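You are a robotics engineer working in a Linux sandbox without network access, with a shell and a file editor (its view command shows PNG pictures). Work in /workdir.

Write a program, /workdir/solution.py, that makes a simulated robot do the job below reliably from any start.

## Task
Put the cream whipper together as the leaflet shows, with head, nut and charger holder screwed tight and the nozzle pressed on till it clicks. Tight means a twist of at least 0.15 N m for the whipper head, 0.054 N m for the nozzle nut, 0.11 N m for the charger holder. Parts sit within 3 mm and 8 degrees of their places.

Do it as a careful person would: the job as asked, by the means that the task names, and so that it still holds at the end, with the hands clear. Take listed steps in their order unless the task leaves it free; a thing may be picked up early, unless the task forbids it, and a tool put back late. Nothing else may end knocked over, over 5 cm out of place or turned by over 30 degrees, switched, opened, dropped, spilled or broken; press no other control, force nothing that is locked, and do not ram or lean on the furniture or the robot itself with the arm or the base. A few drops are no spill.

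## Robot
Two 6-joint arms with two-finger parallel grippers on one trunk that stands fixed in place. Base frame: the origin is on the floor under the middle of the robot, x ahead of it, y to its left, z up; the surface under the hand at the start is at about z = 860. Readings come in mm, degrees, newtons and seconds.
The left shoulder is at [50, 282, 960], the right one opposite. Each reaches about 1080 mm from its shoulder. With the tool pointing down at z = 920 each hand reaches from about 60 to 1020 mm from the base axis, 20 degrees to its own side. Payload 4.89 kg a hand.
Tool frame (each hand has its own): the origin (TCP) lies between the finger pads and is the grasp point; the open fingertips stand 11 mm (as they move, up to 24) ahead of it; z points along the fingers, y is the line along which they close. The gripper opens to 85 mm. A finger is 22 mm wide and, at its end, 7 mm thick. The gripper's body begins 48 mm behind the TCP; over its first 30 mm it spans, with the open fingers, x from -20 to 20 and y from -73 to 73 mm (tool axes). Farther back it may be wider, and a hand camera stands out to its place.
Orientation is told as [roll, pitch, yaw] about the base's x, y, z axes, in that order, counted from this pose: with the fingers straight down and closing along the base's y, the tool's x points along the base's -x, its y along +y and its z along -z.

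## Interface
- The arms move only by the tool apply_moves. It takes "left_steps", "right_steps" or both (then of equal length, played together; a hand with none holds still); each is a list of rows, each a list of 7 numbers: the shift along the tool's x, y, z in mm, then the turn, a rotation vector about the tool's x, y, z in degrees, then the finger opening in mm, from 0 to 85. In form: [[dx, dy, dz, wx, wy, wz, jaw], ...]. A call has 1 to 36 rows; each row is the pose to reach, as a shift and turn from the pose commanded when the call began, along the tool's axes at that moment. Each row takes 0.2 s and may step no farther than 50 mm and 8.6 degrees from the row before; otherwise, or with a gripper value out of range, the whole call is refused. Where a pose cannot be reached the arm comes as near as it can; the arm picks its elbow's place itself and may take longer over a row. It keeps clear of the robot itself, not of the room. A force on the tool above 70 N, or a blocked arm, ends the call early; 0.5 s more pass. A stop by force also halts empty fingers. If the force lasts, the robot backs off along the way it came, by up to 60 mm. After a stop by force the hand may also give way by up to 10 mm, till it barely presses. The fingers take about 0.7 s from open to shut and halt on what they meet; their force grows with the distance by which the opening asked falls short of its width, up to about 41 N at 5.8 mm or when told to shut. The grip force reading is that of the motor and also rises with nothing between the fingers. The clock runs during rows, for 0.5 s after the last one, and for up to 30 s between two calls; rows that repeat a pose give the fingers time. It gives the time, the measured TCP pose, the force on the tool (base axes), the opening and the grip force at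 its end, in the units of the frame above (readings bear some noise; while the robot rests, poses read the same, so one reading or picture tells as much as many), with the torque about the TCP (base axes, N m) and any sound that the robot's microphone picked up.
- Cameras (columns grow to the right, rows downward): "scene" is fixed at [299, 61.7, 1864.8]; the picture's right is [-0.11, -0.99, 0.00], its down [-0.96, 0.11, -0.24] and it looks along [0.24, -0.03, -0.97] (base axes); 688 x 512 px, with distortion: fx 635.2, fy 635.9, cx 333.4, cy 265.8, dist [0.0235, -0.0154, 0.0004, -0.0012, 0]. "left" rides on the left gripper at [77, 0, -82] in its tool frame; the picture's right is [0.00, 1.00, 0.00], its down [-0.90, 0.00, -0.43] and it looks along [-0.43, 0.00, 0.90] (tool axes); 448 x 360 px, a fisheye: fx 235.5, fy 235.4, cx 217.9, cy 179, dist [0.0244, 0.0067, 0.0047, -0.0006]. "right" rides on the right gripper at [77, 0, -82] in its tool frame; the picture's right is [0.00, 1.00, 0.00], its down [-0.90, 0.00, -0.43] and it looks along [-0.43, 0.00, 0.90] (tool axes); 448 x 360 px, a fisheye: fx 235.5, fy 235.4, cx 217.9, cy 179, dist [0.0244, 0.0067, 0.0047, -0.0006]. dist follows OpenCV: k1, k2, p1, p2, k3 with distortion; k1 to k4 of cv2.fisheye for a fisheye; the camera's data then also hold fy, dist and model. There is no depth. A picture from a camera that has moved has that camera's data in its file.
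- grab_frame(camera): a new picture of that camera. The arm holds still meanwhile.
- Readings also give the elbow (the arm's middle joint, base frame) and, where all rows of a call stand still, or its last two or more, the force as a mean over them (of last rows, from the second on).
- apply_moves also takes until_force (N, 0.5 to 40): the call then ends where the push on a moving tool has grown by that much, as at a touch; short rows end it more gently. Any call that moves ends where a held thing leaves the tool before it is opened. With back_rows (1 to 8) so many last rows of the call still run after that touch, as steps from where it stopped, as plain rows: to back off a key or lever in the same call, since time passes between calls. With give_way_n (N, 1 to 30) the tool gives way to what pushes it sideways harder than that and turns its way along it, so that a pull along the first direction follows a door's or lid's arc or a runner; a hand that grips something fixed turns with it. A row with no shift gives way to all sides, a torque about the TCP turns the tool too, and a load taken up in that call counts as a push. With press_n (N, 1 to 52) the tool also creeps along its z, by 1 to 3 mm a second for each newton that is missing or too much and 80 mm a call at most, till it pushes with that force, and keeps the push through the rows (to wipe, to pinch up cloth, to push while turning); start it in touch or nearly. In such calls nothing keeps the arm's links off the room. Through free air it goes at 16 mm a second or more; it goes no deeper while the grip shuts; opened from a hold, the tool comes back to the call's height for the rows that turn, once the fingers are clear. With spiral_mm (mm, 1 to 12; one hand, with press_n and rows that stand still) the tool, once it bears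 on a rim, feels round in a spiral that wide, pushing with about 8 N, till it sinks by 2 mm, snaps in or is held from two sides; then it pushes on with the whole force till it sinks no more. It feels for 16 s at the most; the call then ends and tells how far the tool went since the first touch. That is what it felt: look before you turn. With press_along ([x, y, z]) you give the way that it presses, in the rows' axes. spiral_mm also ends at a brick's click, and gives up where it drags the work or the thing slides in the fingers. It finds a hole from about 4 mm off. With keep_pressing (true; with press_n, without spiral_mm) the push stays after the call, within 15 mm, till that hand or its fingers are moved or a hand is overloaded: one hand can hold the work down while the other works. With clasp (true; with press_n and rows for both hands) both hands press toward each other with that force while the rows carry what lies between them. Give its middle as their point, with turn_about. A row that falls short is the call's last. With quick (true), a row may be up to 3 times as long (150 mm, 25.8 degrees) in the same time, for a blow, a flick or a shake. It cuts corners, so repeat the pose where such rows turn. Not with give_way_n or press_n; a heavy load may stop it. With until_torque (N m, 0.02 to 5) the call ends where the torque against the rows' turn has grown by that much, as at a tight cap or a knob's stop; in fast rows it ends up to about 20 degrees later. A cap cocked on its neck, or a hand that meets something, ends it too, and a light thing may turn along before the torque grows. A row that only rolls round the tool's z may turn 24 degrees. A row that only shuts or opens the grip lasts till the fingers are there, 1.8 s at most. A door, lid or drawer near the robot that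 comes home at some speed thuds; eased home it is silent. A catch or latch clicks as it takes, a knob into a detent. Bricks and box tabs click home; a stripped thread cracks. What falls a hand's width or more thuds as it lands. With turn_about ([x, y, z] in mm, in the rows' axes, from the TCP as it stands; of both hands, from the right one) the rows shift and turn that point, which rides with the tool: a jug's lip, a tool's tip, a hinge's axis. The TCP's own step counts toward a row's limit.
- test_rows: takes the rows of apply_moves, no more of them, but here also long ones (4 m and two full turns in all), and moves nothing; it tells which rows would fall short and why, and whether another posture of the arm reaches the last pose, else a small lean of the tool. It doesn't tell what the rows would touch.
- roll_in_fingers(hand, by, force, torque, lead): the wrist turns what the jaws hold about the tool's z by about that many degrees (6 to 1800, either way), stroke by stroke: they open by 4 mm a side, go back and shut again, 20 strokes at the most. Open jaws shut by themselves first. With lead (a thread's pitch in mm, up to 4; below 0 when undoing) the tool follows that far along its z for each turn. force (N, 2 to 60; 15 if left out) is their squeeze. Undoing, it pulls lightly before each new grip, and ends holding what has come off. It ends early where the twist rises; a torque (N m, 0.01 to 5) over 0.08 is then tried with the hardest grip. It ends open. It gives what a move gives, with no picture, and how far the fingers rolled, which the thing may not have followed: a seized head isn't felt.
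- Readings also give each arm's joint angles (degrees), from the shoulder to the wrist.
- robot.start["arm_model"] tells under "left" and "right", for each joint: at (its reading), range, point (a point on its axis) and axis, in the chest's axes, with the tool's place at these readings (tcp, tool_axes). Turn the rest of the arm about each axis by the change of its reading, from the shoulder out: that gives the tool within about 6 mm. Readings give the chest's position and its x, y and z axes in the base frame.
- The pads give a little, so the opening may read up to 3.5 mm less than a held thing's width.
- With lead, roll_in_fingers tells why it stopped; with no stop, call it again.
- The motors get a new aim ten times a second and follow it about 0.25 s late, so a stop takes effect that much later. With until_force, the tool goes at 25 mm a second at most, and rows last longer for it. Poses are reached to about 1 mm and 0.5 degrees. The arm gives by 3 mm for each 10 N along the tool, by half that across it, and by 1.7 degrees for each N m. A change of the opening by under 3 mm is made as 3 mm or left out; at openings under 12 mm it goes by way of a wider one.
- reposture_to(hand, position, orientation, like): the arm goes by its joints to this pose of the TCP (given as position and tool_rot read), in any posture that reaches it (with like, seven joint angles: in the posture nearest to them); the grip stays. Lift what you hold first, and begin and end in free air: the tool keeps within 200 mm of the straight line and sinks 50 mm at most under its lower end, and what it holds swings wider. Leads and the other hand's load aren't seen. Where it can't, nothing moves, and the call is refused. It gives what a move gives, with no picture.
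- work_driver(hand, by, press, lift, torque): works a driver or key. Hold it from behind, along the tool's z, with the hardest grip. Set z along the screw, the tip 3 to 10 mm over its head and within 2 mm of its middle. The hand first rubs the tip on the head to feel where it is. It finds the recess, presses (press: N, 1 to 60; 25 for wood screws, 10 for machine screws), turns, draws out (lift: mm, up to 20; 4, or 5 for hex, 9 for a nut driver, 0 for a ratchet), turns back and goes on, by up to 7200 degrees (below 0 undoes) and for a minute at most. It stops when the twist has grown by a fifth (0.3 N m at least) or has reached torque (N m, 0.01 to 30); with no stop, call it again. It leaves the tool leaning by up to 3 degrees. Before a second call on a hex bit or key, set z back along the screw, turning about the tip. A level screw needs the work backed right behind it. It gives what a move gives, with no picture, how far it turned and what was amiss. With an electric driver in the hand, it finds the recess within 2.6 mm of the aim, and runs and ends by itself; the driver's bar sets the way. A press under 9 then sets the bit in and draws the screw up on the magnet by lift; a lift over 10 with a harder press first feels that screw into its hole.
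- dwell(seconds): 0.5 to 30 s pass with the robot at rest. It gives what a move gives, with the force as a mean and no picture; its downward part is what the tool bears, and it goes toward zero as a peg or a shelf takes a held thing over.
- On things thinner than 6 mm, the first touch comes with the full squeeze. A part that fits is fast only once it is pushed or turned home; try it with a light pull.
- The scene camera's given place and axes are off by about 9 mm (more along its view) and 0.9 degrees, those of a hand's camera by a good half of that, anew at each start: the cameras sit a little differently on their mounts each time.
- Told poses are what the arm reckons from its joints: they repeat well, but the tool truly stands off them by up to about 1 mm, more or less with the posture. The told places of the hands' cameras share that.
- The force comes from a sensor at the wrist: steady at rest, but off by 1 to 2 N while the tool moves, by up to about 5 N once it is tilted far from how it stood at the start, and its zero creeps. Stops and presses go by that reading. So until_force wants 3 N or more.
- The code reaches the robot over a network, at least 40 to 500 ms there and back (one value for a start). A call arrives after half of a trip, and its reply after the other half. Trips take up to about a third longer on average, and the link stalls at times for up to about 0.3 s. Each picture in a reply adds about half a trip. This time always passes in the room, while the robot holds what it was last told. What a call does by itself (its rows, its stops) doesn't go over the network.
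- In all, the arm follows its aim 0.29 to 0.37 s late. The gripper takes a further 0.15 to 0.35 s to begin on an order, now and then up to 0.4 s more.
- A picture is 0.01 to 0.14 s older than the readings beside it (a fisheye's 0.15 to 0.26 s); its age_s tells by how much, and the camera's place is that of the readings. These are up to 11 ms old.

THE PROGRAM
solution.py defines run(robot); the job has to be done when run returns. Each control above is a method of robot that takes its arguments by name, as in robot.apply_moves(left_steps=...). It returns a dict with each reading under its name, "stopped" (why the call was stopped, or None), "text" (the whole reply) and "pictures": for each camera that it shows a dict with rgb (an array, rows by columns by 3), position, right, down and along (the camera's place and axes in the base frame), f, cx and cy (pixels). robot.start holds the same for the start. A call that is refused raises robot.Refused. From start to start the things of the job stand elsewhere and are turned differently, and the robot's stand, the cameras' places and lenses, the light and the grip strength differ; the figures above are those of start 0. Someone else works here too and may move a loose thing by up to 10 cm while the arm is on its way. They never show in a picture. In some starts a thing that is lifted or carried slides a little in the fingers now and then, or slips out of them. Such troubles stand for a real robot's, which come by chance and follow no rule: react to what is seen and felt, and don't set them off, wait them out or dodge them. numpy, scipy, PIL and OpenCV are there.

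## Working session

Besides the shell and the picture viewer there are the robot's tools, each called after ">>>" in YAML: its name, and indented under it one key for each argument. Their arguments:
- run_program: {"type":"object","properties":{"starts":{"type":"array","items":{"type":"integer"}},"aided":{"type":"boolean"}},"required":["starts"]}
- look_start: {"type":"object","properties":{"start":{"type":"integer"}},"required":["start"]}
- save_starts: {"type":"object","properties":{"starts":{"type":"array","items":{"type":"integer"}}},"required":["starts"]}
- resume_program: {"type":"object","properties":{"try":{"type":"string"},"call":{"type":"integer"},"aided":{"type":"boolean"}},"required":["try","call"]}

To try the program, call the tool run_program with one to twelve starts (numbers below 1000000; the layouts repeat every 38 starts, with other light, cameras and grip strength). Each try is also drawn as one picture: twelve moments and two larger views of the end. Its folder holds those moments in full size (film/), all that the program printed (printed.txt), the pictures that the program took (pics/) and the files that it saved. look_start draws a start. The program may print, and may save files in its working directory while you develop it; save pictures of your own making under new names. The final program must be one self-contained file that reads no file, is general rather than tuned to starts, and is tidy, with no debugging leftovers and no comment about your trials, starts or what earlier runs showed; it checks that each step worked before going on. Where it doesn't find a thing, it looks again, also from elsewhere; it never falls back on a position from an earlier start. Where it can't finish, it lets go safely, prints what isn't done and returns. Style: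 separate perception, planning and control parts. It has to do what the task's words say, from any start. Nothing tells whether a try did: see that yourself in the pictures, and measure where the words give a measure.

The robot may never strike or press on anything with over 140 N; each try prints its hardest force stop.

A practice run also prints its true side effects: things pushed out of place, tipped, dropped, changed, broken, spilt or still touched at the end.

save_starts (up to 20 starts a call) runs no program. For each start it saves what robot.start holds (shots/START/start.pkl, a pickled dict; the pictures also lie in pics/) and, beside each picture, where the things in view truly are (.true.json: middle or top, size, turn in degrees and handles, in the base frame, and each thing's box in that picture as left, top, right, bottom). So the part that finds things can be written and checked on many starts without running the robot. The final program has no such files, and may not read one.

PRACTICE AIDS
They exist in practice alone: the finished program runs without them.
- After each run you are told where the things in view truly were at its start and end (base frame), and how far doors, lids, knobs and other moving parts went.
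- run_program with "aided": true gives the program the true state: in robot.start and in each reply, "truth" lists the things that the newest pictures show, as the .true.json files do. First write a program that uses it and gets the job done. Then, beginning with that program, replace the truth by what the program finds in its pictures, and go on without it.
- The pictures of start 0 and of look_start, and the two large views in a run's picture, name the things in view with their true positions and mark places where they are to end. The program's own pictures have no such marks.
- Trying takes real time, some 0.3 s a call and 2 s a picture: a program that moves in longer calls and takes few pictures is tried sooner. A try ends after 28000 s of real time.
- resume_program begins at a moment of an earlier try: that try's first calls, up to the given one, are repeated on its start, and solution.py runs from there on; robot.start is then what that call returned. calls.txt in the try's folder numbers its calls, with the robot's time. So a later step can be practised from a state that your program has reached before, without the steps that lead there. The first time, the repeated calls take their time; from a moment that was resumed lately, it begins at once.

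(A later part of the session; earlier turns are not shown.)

```bash
cd /workdir; grep -v "search\|calibrate" runs/033_start49/log.txt | sed -n 4,26p | cut -c1-200; sed -n 38,46p runs/033_start49/calls.txt; for s in 41 43 50; do echo == $s; grep "TRUTH whipper bottle\|> fit\|> tighten\|plan_steady" runs/033_start$s/log.txt | cut -c1-120; done
```

```text
[30 63] adjust_mount [-1.58  3.3   0.03 -0.28 -0.19  0.17] (0.2s)
[30 63] > bring_in
[30 63] > handle holder
[30 63] plan_handling holder right merit 11.9 [338.1 -73.  903.5] yaw-60 ax[ 0.25 -0.43 -0.87] -> [450.3 219.7 913.2] yaw135 ax[ 0.61 -0.61 -0.5 ] (0.7s)
[31 94]   mv r 1 [330.1, -449.6, 1199.6] 0.0 F [0.5, -0.2, 0.0] Tz 0.01 w 70.4 
[39 115] recognise [35, 37, 39] 0.19 holder [343.3 -83.9 872. ] yaw0 tilt0.0 | true d[ 3.3 -7.9] z[866.0, 904.0] tilt90 (0.1s)
[39 115] recognise [35, 37, 39] 0.72 holder [ 358.2 -108.7  886.7] az120 | true d[-0.  -0.6] z[866.0, 904.0] tilt90 (1.8s)
[39 115] plan_handling holder right merit 11.9 [337.8 -72.8 903.5] yaw-60 ax[ 0.25 -0.43 -0.87] -> [450.3 219.7 913.2] yaw135 ax[ 0.61 -0.61 -0.5 ] (0.5s)
[40 120]   mv r 1 [340.5, -77.1, 936.2] -90.1 F [0.6, 0.3, 0.0] Tz -0.02 w 40.3 
[42 122] track [42] 0.61 holder [ 357.5 -107.3  886.7] az120 | true d[-0.7  0.8] z[866.0, 904.0] tilt90 (0.1s)
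[43 126]   mv r 9 until_for=6 [337.5, -72.9, 903.3] -60.3 F [2.0, 0.0, -0.4] Tz -0.18 w 40.3 
[44 128]   mv r 1 [337.5, -72.8, 903.4] -60.3 F [2.2, 0.1, -0.2] Tz -0.19 w 26.9 
[45 130] > set_down
[47 139] !! in set_down the right arm was held up: None
[47 139] !! in handle the right arm was held up: None
[47 139] > free_hands
[48 140] > set_down
[49 142] !! in set_down the right arm was held up: None
[50 144]   mv r 18 until_for=3.0 [445.2, 205.0, 1070.2] 118.3 F [2.3, -0.2, -0.7] Tz -0.33 w 26.9 
[51 144] > fit tube
[51 144] > handle tube
[51 144] plan_handling tube left merit 13.3 [379.9 144.8 940. ] yaw-20 ax[ 0.  0. -1.] -> None (1.0s)
[52 147]   mv l 1 [329.8, 449.7, 1200.3] 0.0 F [-0.2, 0.0, -0.6] Tz 0.01 w 70.4 
38 114.9 s apply_moves
39 115.3 s grab_frame
40 119.5 s apply_moves
41 122.4 s apply_moves
42 122.9 s grab_frame
43 126.1 s apply_moves
44 127.9 s apply_moves
45 130.0 s apply_moves
46 137.6 s apply_moves
== 41
[30 50] > fit tube
[81 174] > fit gasket
[118 240] > fit head
[158 332] > tighten head
[158 332] plan_steadying left 23.7 [529.5  15.4 966.8] yaw-36 ax[ 0.74 -0.54 -0.41] (3.8s)
[174 370] > fit nut
[255 566]    TRUTH whipper bottle [534.0, 11.0, 940.0] -> [532.0, 15.0, 939.0] tilt 0
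[269 592] > tighten nut
[269 592] plan_steadying right 23.9 [527.1  10.6 966.8] yaw36 ax[ 0.74  0.54 -0.41] (3.6s)
[293 637] > fit nozzle
[340 734] > fit charger
[418 890] > fit holder
[478 1039]    TRUTH whipper bottle [531.0, 14.0, 940.0] -> [519.0, 0.0, 939.0] tilt 0
== 43
[29 60] > fit tube
[58 153] > fit gasket
[96 235] > fit head
[137 345] > tighten head
[137 345] plan_steadying left 23.2 [443.  -59.1 945.5] yaw-48 ax[ 0.58 -0.64 -0.5 ] (4.3s)
[154 391] > fit nut
[240 637]    TRUTH whipper bottle [448.0, -61.0, 940.0] -> [459.0, -49.0, 940.0] tilt 0
[259 678] > tighten nut
[259 678] plan_steadying left 22.7 [459.  -43.4 945.5] yaw-96 ax[-0.09 -0.86 -0.5 ] (2.9s)
[288 739] > fit nozzle
[339 864] > fit charger
[365 923] > fit holder
[451 1160] > tighten holder
[451 1160] plan_steadying right 22.8 [461.8 -52.9 945.5] yaw108 ax[-0.27  0.82 -0.5 ] (3.5s)
== 50
[29 58] > fit tube
[57 149] > fit gasket
[93 219] > fit head
[133 323] > tighten head
[133 323] plan_steadying left 22.9 [452.2  26.  945.5] yaw-120 ax[-0.43 -0.75 -0.5 ] (4.2s)
[149 370] > fit nut
[264 667]    TRUTH whipper bottle [449.0, 21.0, 940.0] -> [481.0, 53.0, 944.0] tilt 11
[266 670]    TRUTH whipper bottle [482.0, 53.0, 944.0] -> [483.0, 63.0, 941.0] tilt 2
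[267 672]    TRUTH whipper bottle [483.0, 63.0, 941.0] -> [482.0, 65.0, 939.0] tilt 0
[285 713] > tighten nut
[285 713] plan_steadying right 24.6 [480.8  59.7 966.8] yaw72 ax[ 0.28  0.87 -0.41] (3.4s)
[307 761] > fit nozzle
[387 940] > fit charger
[450 1079] > fit holder
[519 1262] > tighten holder
[519 1262] plan_steadying right 24.7 [482.4  58.4 966.8] yaw72 ax[ 0.28  0.87 -0.41] (3.5s)
```

View /workdir/runs/033_start49/film.png

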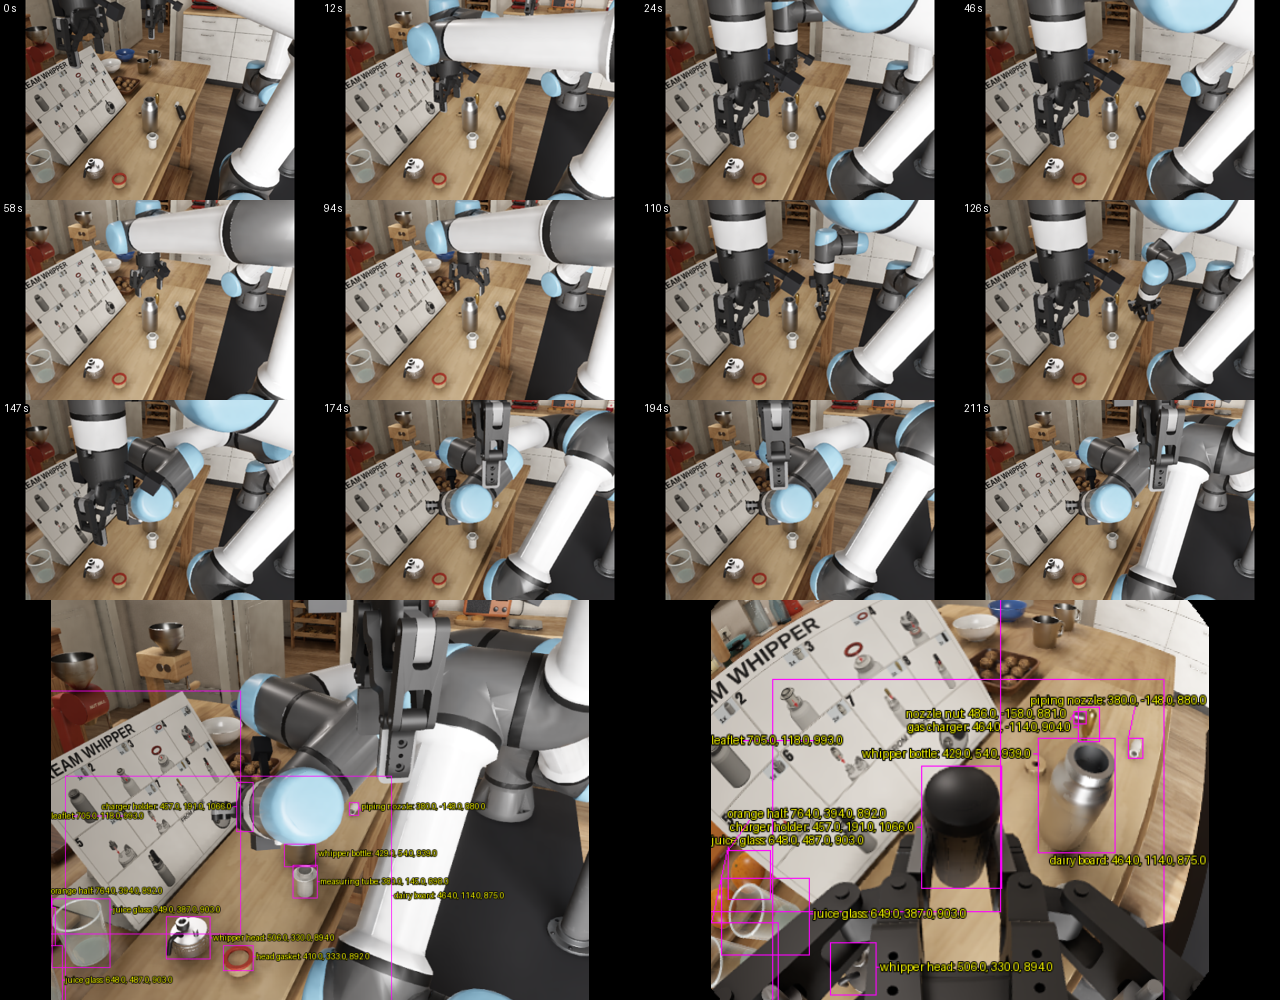

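```bash
cd /workdir && wc -l src/*.py && cat src/g_job.py
```

```text
  415 src/a_shapes.py
  154 src/b_view.py
  236 src/c_find.py
   65 src/d_kin.py
  361 src/e_plan.py
  139 src/f_arm.py
  490 src/g_job.py
 1860 total

class Cell:
    """Both arms at the table: gets them about and keeps the scene up to date by looking."""

    PARK = np.array([330.0, 450.0, 1200.0])
    STATIONS = (330, 200, 65)

    def __init__(self, robot):
        self.link = Link(robot)
        self.arms = [Arm(self.link, "left"), Arm(self.link, "right")]
        self.scene, self.steadying = None, None

    def park(self, arm):
        place = tool_pose(self.PARK * [1, arm.side, 1])
        if np.linalg.norm(arm.aim.p - place.p) > 20:
            arm.move(*([place] if self.scene is None else route(arm, self.scene, place)))

    def go(self, arm, goal):
        for other in self.arms:
            if other is not arm and self.steadying is None:
                self.park(other)
        arm.move(*route(arm, self.scene, goal), stride=45 if arm.load is None else 28)

    def other(self, arm):
        return self.arms[arm is self.arms[0]]

    def carry(self, arm, goal):
        """Brings a held part low across the board, then up and over the whipper."""
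        for pose in (plan_ascent(arm, self.scene, goal), goal):
            if pose is not None:
                self.go(arm, pose)

    def preshape(self, arm, opening):
        """Sets the empty jaws, higher up if they would meet something here."""
        if abs(arm.opening - opening) > 2:
            pose = headroom(arm, self.scene, opening)
            if pose.p[2] > arm.aim.p[2]:
                arm.move(pose)
            arm.set_jaw(opening)

    def steady(self, plan):
        """Holds the bottle from the side."""
        arm = plan.arm
        self.preshape(arm, 85)
        self.go(arm, plan.release)
        self.steadying, self.scene.steadying_arm = plan, arm_skin(arm, plan.grasp, 2 * BOTTLE.radius)
        if arm.feel(plan.release, plan.grasp.p - plan.release.p, force=8, pace=5):
            raise Setback("the fingers met something on the way to the bottle")
        if abs(arm.set_jaw(0) - 2 * BOTTLE.radius) > 4:
            raise Setback("the jaws did not close on the bottle")

    def release_bottle(self):
        plan = self.steadying
        if plan is not None:
            with contextlib.suppress(Setback):
                self.park(self.other(plan.arm))
            self.steadying, self.scene.steadying_arm = None, np.zeros((0, 3))
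            plan.arm.set_jaw(85)
            plan.arm.move(plan.release, stride=15)

    def views_from(self, arm, poses):
        views = []
        for pose in poses:
            self.go(arm, pose)
            views.append(arm.view())
        return views

    def find_table(self):
        """Finds the board from where the hands are, else from other places high above the table."""
        for x, y in [(None, None), (480, 260), (380, 300), (600, 220)]:
            if x is not None:
                for arm in self.arms:
                    arm.move(tool_pose([x, arm.side * y, 1210]))
            board = find_board([arm.view() for arm in self.arms])
            if board is not None:
                self.scene = Scene(board)
                return
        raise Setback("the board with the gasket on its post is not to be seen")

    def sweep(self, arm, across=-25):
        """Views of the arm's own half of the board."""
        board, height = self.scene.board, self.scene.top + 65 - BOARD_TOP
        poses = [tool_pose(board.to_world([across, arm.side * y, height]), board.yaw) for y in self.STATIONS]
        return self.views_from(arm, [pose for pose in poses if arm.reaches(pose)])

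    def set_up(self):
        """Finds the bottle, learns how both cameras sit from it, and finds the parts."""
        scene = self.scene
        for across in (-25, 15, -60):
            views = {arm: self.sweep(arm, across) for arm in self.arms}
            _, bottle = best_of(search(views[arm], BOTTLE, scene, []) for arm in self.arms)
            if bottle is not None and all(self.learn_mount(arm, bottle, views[arm]) for arm in self.arms[::-1]):
                break
        else:
            raise Setback("the bottle is not to be seen")
        self.update([view for arm in self.arms for view in views[arm]])
        for arm in self.arms:
            arm.mount = adjust_mount(views[arm], arm.mount, scene)

    def learn_mount(self, arm, bottle, views):
        """Calibrates a camera over the bottle and adds the views taken for it; False if no bottle is there."""
        bottle = self.scene.parts.get("bottle", bottle)
        above = bottle.pose.p + Z * (BOTTLE.height + 40)
        middle = -arm.side * arm.kinematics.solve(tool_pose(above))[5]
        close = self.views_from(arm, [tool_pose(above, middle + yaw) for yaw in (-120, 0, 120)])
        mount, bottle, share = calibrate(close, bottle)
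        if share < 0.55:
            self.scene.parts.pop("bottle", None)
            return False
        arm.mount, self.scene.parts["bottle"] = mount, bottle
        views += close
        for view in views:
            view.set_mount(mount)
        return True

    def update(self, views):
        """Brings the scene in line with views of the whole board."""
        scene = self.scene
        score, landmark = find_whipper(views, scene)
        if score > SEEN:
            scene.move_whipper(landmark)
        known = scene.fixtures + [scene.parts[name] for name in scene.fitted]
        for name, shape in PARTS.items():
            if name not in scene.fitted:
                score, thing = search(views, shape, scene, known)
                scene.parts.pop(name, None)
                if score > SEEN:
                    scene.parts[name] = thing
                    known.append(thing)

    def survey(self, across):
        self.update([view for arm in self.arms for view in self.sweep(arm, across)])

    def look_at_part(self, arm, name):
        """Measures a loose part close up."""
        scene, thing = self.scene, self.scene.parts[name]
        views = self.views_from(arm, viewpoints(arm, scene, thing, 2 if thing.standing else 3))
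        score, seen = best_of(recognise(views, guesses, thing.middle, scene.floors(thing.middle), scene.others(name))
                              for guesses in attitudes(thing.shape))
        if score < SEEN:
            raise Lost(f"the {name} is no longer where it was")
        scene.parts[name] = seen

    def look_at_whipper(self, arm):
        """Measures the whipper close up; returns the views."""
        scene = self.scene
        for _ in range(3):
            before = scene.landmark
            views = self.views_from(arm, viewpoints(arm, scene, before, 2))
            score, seen = find_whipper(views, scene)
            if score < SEEN:
                break
            scene.move_whipper(seen)
            if flat_distance(seen.pose.p, before.pose.p) < 12:
                return views
        raise Lost("the whipper is no longer where it was")

    def glance_at_whipper(self, arm):
        """(score, thing) for the whipper's landmark in one view from where the hand is; None if it is hidden."""
        scene, view = self.scene, arm.view()
        covers = scene.on_landmark + ([] if arm.load is None else [arm.load.carried_by(arm.pose)])
        in_sight = view.sees(scene.landmark.pose.to_world(scene.landmark.shape.face), covers).mean() > 0.4
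        return track([view], scene.landmark, covers, 5) if in_sight else None


class Job:
    """Fits the parts one by one, checks each, and tries again where a step goes wrong."""

    TRIES = 12
    MOST_SLIDE = 7.0

    def __init__(self, cell):
        self.cell, self.scene, self.arm = cell, cell.scene, cell.arms[0]
        self.on_seat, self.way_back = False, None

    def bring_in(self):
        """Takes parts that lie at the board's very edge further in, before a jolt rolls them off."""
        for name in at_the_edge(self.scene):
            try:
                self.handle(name)
            except Setback as setback:
                print(f"{name}: {setback}")
            self.free_hands()

    def fit(self, name):
        self.on_seat, lost = False, False
        for attempt in range(self.TRIES):
            try:
                if lost or not (self.on_seat or name in self.scene.parts):
                    self.cell.survey((-60, -25, 15)[attempt % 3])
                if not self.on_seat and name in self.scene.parts:
                    self.fetch(name)
                    self.insert(name)
                    self.secure(name)
                self.finish(name)
                return
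            except Setback as setback:
                print(f"{name}: {setback}")
                lost = isinstance(setback, Lost) or (attempt > 1 and not self.on_seat)
                self.free_hands()
        raise Setback(f"the {name} could not be fitted")

    def fetch(self, name):
        if not any(self.handle(name) for _ in range(4)):
            raise Setback(f"the {name} does not come to stand")

    def handle(self, name):
        """Takes a loose part; True if it is now held ready for its seat, False if it was set down again."""
        cell, plan = self.cell, plan_handling(self.cell.arms, self.scene, name)
        arm = self.arm = plan.arm
        cell.preshape(arm, 70)
        if plan.release is None:
            cell.look_at_whipper(arm)
        cell.look_at_part(arm, name)
        plan = plan_handling([arm], self.scene, name)
        self.hover(name, plan.grasp)
        self.check_still_there(name)
        self.take(name, plan.grasp)
        self.way_back = plan.grasp
        self.withdraw(20)
        if plan.release is not None:
            self.set_down(plan.release)
        return plan.release is None

    def hover(self, name, grasp):
        """Brings the open fingers to just above a part."""
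        opening, top = GRIPS[name].opening, self.scene.parts[name].top
        self.cell.preshape(self.arm, opening)
        self.cell.go(self.arm, grasp.shifted(way_up(grasp) * (top + 14 - grasp.to_world(Z * fingertip(opening))[2])))

    def check_still_there(self, name):
        thing = self.scene.parts[name]
        score, seen = track([self.arm.view()], thing, self.scene.others(name), 6)
        shift = np.abs((seen.middle - thing.middle) @ self.arm.pose.R)
        if score < SEEN - 0.08:
            raise Lost(f"the {name} is not under the fingers")
        if shift[1] > 3.5 or shift[0] > 2.5 + 0.05 * thing.shape.height:
            self.scene.parts[name] = seen
            raise Setback(f"the {name} has shifted")

    def descend(self, grasp):
        arm, up = self.arm, way_up(grasp)
        drop = up * ((arm.aim.p - grasp.p) @ up)
        if arm.feel(grasp.shifted(drop), -drop, force=6, pace=4):
            raise Setback("the fingers met something on the way down")

    def take(self, name, grasp):
        """Closes the jaws on a part from just above; returns the torque sensor's zero."""
        arm, grip, zero = self.arm, GRIPS[name], self.arm.twist
        self.descend(grasp)
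        zero = (zero + arm.twist) / 2
        if abs(arm.set_jaw(0) - grip.width) > 2.5:
            raise Setback(f"the jaws did not close on the {name} as they should")
        load = self.scene.remove(name).seen_from(arm.pose)
        between_pads = load.pose.to_world(Z * load.pose.to_local(Z * 16)[2])
        arm.load = load.shifted(-Y * (between_pads[1] + grip.off_centre))
        return zero

    def let_go(self, opening=None):
        """Opens the jaws and enters the part in the scene where it was held."""
        arm, name = self.arm, self.arm.load.shape.name
        self.scene.parts[name], arm.load, self.way_back = arm.load.carried_by(arm.pose), None, None
        arm.ease()
        arm.set_jaw(opening or GRIPS[name].opening)

    def withdraw(self, height):
        arm = self.arm
        arm.follow([arm.aim.shifted(way_up(arm.aim) * height * share) for share in (0.1, 0.3, 0.6, 1)])

    def set_down(self, release):
        arm, name = self.arm, self.arm.load.shape.name
        self.cell.go(arm, release.shifted(Z * 20))
        arm.feel(release.shifted(Z * 12), -Z * 17)
        self.let_go()
        self.withdraw(self.scene.parts[name].top - BOARD_TOP + 15)

    def insert(self, name):
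        """Carries the held part to its seat and lowers it until it bears."""
        cell, arm, seat = self.cell, self.arm, SEATS[name]
        seated = plan_insertion(arm, self.scene)
        cell.carry(arm, seated.shifted(Z * (seat.entry + 14)))
        self.on_seat, sight = True, cell.glance_at_whipper(arm)
        if sight and (sight[0] < SEEN or flat_distance(sight[1].pose.p, self.scene.landmark.pose.p) > 2.5):
            cell.look_at_whipper(arm)
            seated = plan_insertion(arm, self.scene)
            cell.go(arm, seated.shifted(Z * (seat.entry + 14)))
        if name == "gasket":
            arm.feel(seated.shifted(Z * (seat.entry + 8)), -Z * 8)
        else:
            self.find_hole(name, seated.shifted(Z * seat.touch))
        self.way_back = None

    def land(self, bearing_pose, rise):
        """Lowers the held part from that far above a pose; returns how much higher it came to bear."""
        arm, start = self.arm, bearing_pose.shifted(Z * rise)
        if arm.aim.p[2] < start.p[2]:
            arm.follow([arm.aim.at_height(start.p[2]), start])
        if not arm.feel(start, -Z * (rise + 5)) or arm.pose.p[2] < bearing_pose.p[2] - 3:
            raise Setback(f"the {arm.load.shape.name} did not meet its seat")
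        return arm.pose.p[2] - bearing_pose.p[2]

    def find_hole(self, name, bearing_pose):
        """Sets the held part on its seat.

        Where it lands too high it is on a rim or has slid in the fingers: landings close by tell which.
        """
        seat = SEATS[name]
        step = min(0.6 * (seat.rim - seat.touch), self.MOST_SLIDE)
        places = [bearing_pose] + [bearing_pose.shifted(radius * heading(angle))
                                   for radius, count in ((1.2, 6), (2.4, 9)) for angle in range(0, 360, 360 // count)]
        heights = []
        for place in places:
            heights.append(self.land(place, heights[-1] + 5.5 if heights else seat.entry - seat.touch + 9))
            if min(heights) < np.clip(max(heights) - step, step, self.MOST_SLIDE):
                break
        if min(heights) > self.MOST_SLIDE:
            raise Setback(f"the {name} does not go onto its seat")
        if min(heights) < heights[-1]:
            low = [place.p for place, height in zip(places, heights) if height < min(heights) + step / 2]
            if self.land(Pose(np.mean(low, axis=0), bearing_pose.R), heights[-1] + 3) > min(heights) + step:
                raise Setback(f"the {name} does not go onto its seat")

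    def secure(self, name):
        """Sends the held part home from where it bears on its seat, and lets it go."""
        if name in THREADS:
            self.run_down(name)
        else:
            if name == "nozzle":
                self.push_till_click((28, 36, 43))
            self.let_go(16 if name == "gasket" else None)
        self.withdraw(30)
        if name == "gasket":
            self.square_up()

    def run_down(self, name):
        """Screws the held part down, stroke by stroke, till it is snug."""
        arm, thread, home = self.arm, THREADS[name], self.scene.home(name).pose.p
        gap = min(arm.load.carried_by(arm.pose).pose.p[2] - home[2], SEATS[name].touch)
        while True:
            stroke = arm.stroke(arm.angles)
            snug = arm.press(arm.rolled(stroke - 2, 12), thread.press, until_torque=thread.snug)
            gap -= thread.pitch * (stroke - arm.stroke(arm.angles)) / 360
            self.let_go()
            self.scene.seat(name, max(gap, 0))
            self.withdraw(thread.lift)
            if snug or gap < -2:
                return
            grasp = plan_regrip(arm, self.scene, name).grasp
            arm.roll_toward(grasp)
            self.take(name, grasp)

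    def push_till_click(self, forces):
        for force in forces:
            self.arm.press([self.arm.aim] * 6, force)
            if "snap" in self.cell.link.readings["text"]:
                return

    def square_up(self):
        """Centres the gasket and the tube on the bottle's neck by two pinches across each other."""
        arm, width = self.arm, 2 * MOUTH.radius
        neck = self.scene.parts["bottle"].pose.p + Z * (BOTTLE.height - 6)
        first, second = plan_fingering(arm, self.scene, "gasket", neck, width, (0, -90))
        self.cell.preshape(arm, 70)
        self.cell.go(arm, first.shifted(Z * 28))
        self.descend(first)
        for pose in (first, second):
            arm.roll_toward(pose)
            arm.set_jaw(width - 3)
            arm.set_jaw(width + 14)
        self.withdraw(30)

    def touch_top(self, name):
        """Feels with shut fingertips how much too high a part sits on its seat; None if it isn't there."""
        arm, top = self.arm, self.scene.home(name).pose.p + Z * PARTS[name].height
        (pose,), rise = plan_fingering(arm, self.scene, name, top, 0), SEATS[name].entry + 5
        self.cell.preshape(arm, 0)
        self.cell.go(arm, pose.shifted(Z * rise))
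        return arm.pose.p[2] - pose.p[2] if arm.feel(pose.shifted(Z * rise), -Z * (rise + 5)) else None

    def inspect(self, name):
        """The part as it sits on the whipper, or None if it isn't there."""
        scene = self.scene
        scene.seat(name)
        self.cell.preshape(self.arm, 70)
        try:
            views = self.cell.look_at_whipper(self.arm)
        except Lost:
            if scene.landmark.shape.name == name:
                return None
            raise
        if name == "nut":
            high = self.touch_top(name)
            self.withdraw(20)
            return None if high is None else scene.parts[name].shifted(Z * high)
        return find_newest(views, scene)

    def finish(self, name):
        """Checks that a part sits as it should, and makes it tight if it is screwed."""
        scene, seen = self.scene, self.inspect(name)
        self.on_seat = seen is not None
        if seen is None:
            scene.remove(name)
            raise Lost(f"the {name} is not on the whipper")
        if np.linalg.norm(seen.middle - scene.home(name).middle) > 2.6 or seen.pose.axis[2] < np.cos(np.radians(6)):
            scene.parts[name] = seen
            self.mend(name)
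            raise Setback(f"the {name} did not sit right")
        if name in THREADS:
            self.tighten(name)
        scene.seat(name)

    def mend(self, name):
        """Works on a part that sits too high or askew."""
        arm = self.arm
        if name == "gasket":
            self.square_up()
        elif name == "nozzle":
            if self.touch_top(name) is not None:
                self.push_till_click((40, 52))
                arm.ease()
        else:
            grasp = plan_regrip(arm, self.scene, name, LAST_STROKE).grasp
            self.hover(name, grasp)
            self.take(name, grasp)
            if name in THREADS:
                arm.press(arm.rolled(arm.stroke(arm.angles) - 330, 12), THREADS[name].press)
            else:
                self.withdraw(SEATS[name].entry + 10)
                self.insert(name)
            self.secure(name)

    def tighten(self, name):
        """Twists a snug part in small steps till it is tight, while the other hand holds the bottle.

        Where that hand finds no room, a push from above has to keep the bottle from turning.
        """
        cell, scene, thread = self.cell, self.scene, THREADS[name]
        plan = plan_steadying(cell.arms, scene, name)
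        if plan is not None:
            cell.steady(plan)
            self.arm = cell.other(plan.arm)
        arm, grasp = self.arm, plan_regrip(self.arm, scene, name, LAST_STROKE).grasp
        self.hover(name, grasp)
        before, sight = scene.parts[name].pose.p, cell.glance_at_whipper(arm)
        if sight and sight[0] > SEEN:
            scene.move_whipper(sight[1])
        zero, twists = self.take(name, grasp.shifted(scene.parts[name].pose.p - before)), [0.0]
        while twists[-1] < thread.tight and len(twists) < LAST_STROKE / 2:
            arm.press(arm.rolled(2, 2), 16 if plan is None else 5)
            twists.append(arm.twist - zero)
        self.let_go()
        scene.seat(name)
        self.free_hands()
        if twists[-1] < thread.tight and sorted(twists)[-4] < thread.enough:
            raise Setback(f"the {name} does not come tight")

    def free_hands(self):
        """Puts back what the hand holds, or leaves it on its seat, and draws the hands away."""
        arm = self.arm
        if arm.load is not None and self.way_back is not None:
            self.on_seat = False
            with contextlib.suppress(Setback):
                self.withdraw(SEATS[arm.load.shape.name].entry + 10)
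                self.set_down(self.way_back)
        with contextlib.suppress(Setback):
            if arm.load is not None:
                arm.feel(arm.aim, Z * (TABLE_TOP - arm.load.carried_by(arm.aim).bottom), pace=2)
                self.let_go()
            elif arm.jaw < arm.opening - 2:
                arm.set_jaw(arm.opening + 12)
            self.withdraw(45)
            self.cell.release_bottle()


def run(robot):
    cell, to_do = Cell(robot), list(SEATS)
    try:
        cell.find_table()
        cell.set_up()
        job = Job(cell)
        job.bring_in()
        while to_do:
            job.fit(to_do[0])
            to_do.pop(0)
        print("The whipper is put together.")
    except Setback as setback:
        print(f"Stopped: {setback}. Not fitted: {', '.join(to_do)}.")
    for arm in cell.arms:
        with contextlib.suppress(Setback):
            cell.park(arm)
```

```bash
cd /workdir && cat src/f_arm.py
```

```text
# ======================================================================================
# Control
# ======================================================================================

class Link:
    """The robot and its newest readings."""

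    def __init__(self, robot):
        self.robot, self.readings = robot, dict(robot.start)

    def call(self, control, **arguments):
        try:
            reply = getattr(self.robot, control)(**arguments)
        except self.robot.Refused as refusal:
            raise Setback(f"{control} was refused: {refusal}") from refusal
        self.readings.update(reply)
        return reply


class Arm:
    """Moves, grips and takes pictures with one arm."""

    MAX_ROWS = 36
    GIVE = 0.48

    def __init__(self, link, name):
        self.link, self.name, self.side = link, name, 1 if name == "left" else -1
        chest = Pose(link.readings["chest position"], np.transpose(link.readings["chest axes"]))
        self.kinematics = Kinematics(link.readings["arm_model"][name], chest)
        self.jaw, self.aim = 85.0, self.pose
        self.mount, self.load = np.zeros(6), None

    def reading(self, what):
        return np.array(self.link.readings[f"{self.name}_{what}"], float)

    @property
    def pose(self):
        return Pose(self.reading("position"),
                    Rotation.from_euler("xyz", self.reading("tool_rot"), degrees=True).as_matrix() @ TOOL_DOWN)

    @property
    def angles(self):
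        return self.reading("joint angles")[Kinematics.JOINTS]

    @property
    def opening(self):
        return float(self.reading("grip_width"))

    @property
    def twist(self):
        return float(self.reading("ft_torque")[2])

    def reaches(self, pose):
        return self.kinematics.solve(pose) is not None

    def stroke(self, angles):
        """How far the wrist can still turn clockwise from these joint angles."""
        return 169.0 + self.side * angles[5]

    def follow(self, poses, rest=1, **options):
        """Plays tool poses as rows; returns why they were stopped, or None."""
        count = self.MAX_ROWS - rest
        for first in range(0, len(poses), count):
            batch, base = poses[first:first + count], self.aim.inverse()
            rows = [[*map(float, step.p), *map(float, turn_vector(step.R)), self.jaw]
                    for step in (base @ pose for pose in batch + batch[-1:] * rest)]
            stopped = self.link.call("apply_moves", **{f"{self.name}_steps": rows}, **options)["stopped"]
            self.aim = self.pose if stopped else batch[-1]
            self.check_load(stopped)
            if stopped:
                return stopped
        return None

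    def check_load(self, stopped):
        """Raises a setback if the jaws have lost what they held."""
        if self.load is None:
            return
        name = self.load.shape.name
        if self.opening < GRIPS[name].width - 3.5:
            self.load = None
            raise Setback(f"the {name} has slipped out")
        if stopped and "left the tool" in stopped:
            self.follow([self.aim], rest=3)

    def move(self, *goals, stride=45.0, twist=8.0):
        """Goes through free air, straight from goal to goal."""
        poses, start, angles = [], self.aim, self.angles
        for goal in goals:
            leg = self.kinematics.path(start, angles, goal, stride, twist)
            if leg is None:
                raise Setback(f"the {self.name} arm can't reach there")
            poses, start, angles = poses + leg, goal, self.kinematics.solve(goal)
        stopped = self.follow(poses)
        for _ in range(3):
            miss = goals[-1].inverse() @ self.pose
            off, askew = np.linalg.norm(miss.p), np.linalg.norm(turn_vector(miss.R))
            if stopped or off > 10 or askew > 5:
                raise Setback(f"the {self.name} arm was held up: {stopped}")
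            if off < 1.3 and askew < 0.8:
                self.aim = self.aim @ Pose(0.3 * miss.p, turn(0.3 * turn_vector(miss.R)))
                break
            self.aim = self.pose
            stopped = self.follow([goals[-1]])

    def rolled(self, angle, pace):
        """Poses that roll the tool clockwise about its own axis."""
        count = max(1, int(np.ceil(abs(angle) / pace)))
        return [self.aim @ Pose(R=turn(Z * angle * k / count)) for k in range(1, count + 1)]

    def roll_toward(self, goal):
        angle = self.stroke(self.angles) - self.stroke(self.kinematics.solve(goal))
        if self.follow(self.rolled(angle, 23)):
            raise Setback(f"the {self.name} wrist was held up")

    def set_jaw(self, opening):
        self.jaw = float(np.clip(opening, 0, 85))
        self.follow([self.aim], rest=0)
        return self.opening

    def feel(self, start, step, force=3.0, pace=1.2):
        """Creeps from a pose by a step in the base frame; True if it ended at a touch."""
        count = max(1, int(np.ceil(np.linalg.norm(step) / pace)))
        return bool(self.follow([start.shifted(step * k / count) for k in range(1, count + 1)], until_force=force))

    def press(self, poses, force, **options):
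        """Plays rows while pushing along the tool; the push stays until the hand is eased."""
        stopped = self.follow(poses, press_n=force, **options)
        if not stopped:
            self.aim = self.aim.at_height(self.pose.p[2] - self.GIVE * self.reading("ft_force")[2])
        return stopped

    def ease(self):
        self.follow([self.aim.at_height(self.pose.p[2])])

    def view(self):
        picture = self.link.call("grab_frame", camera=self.name)["pictures"][self.name]
        return View(picture, self.mount, self.pose, self.opening)
```

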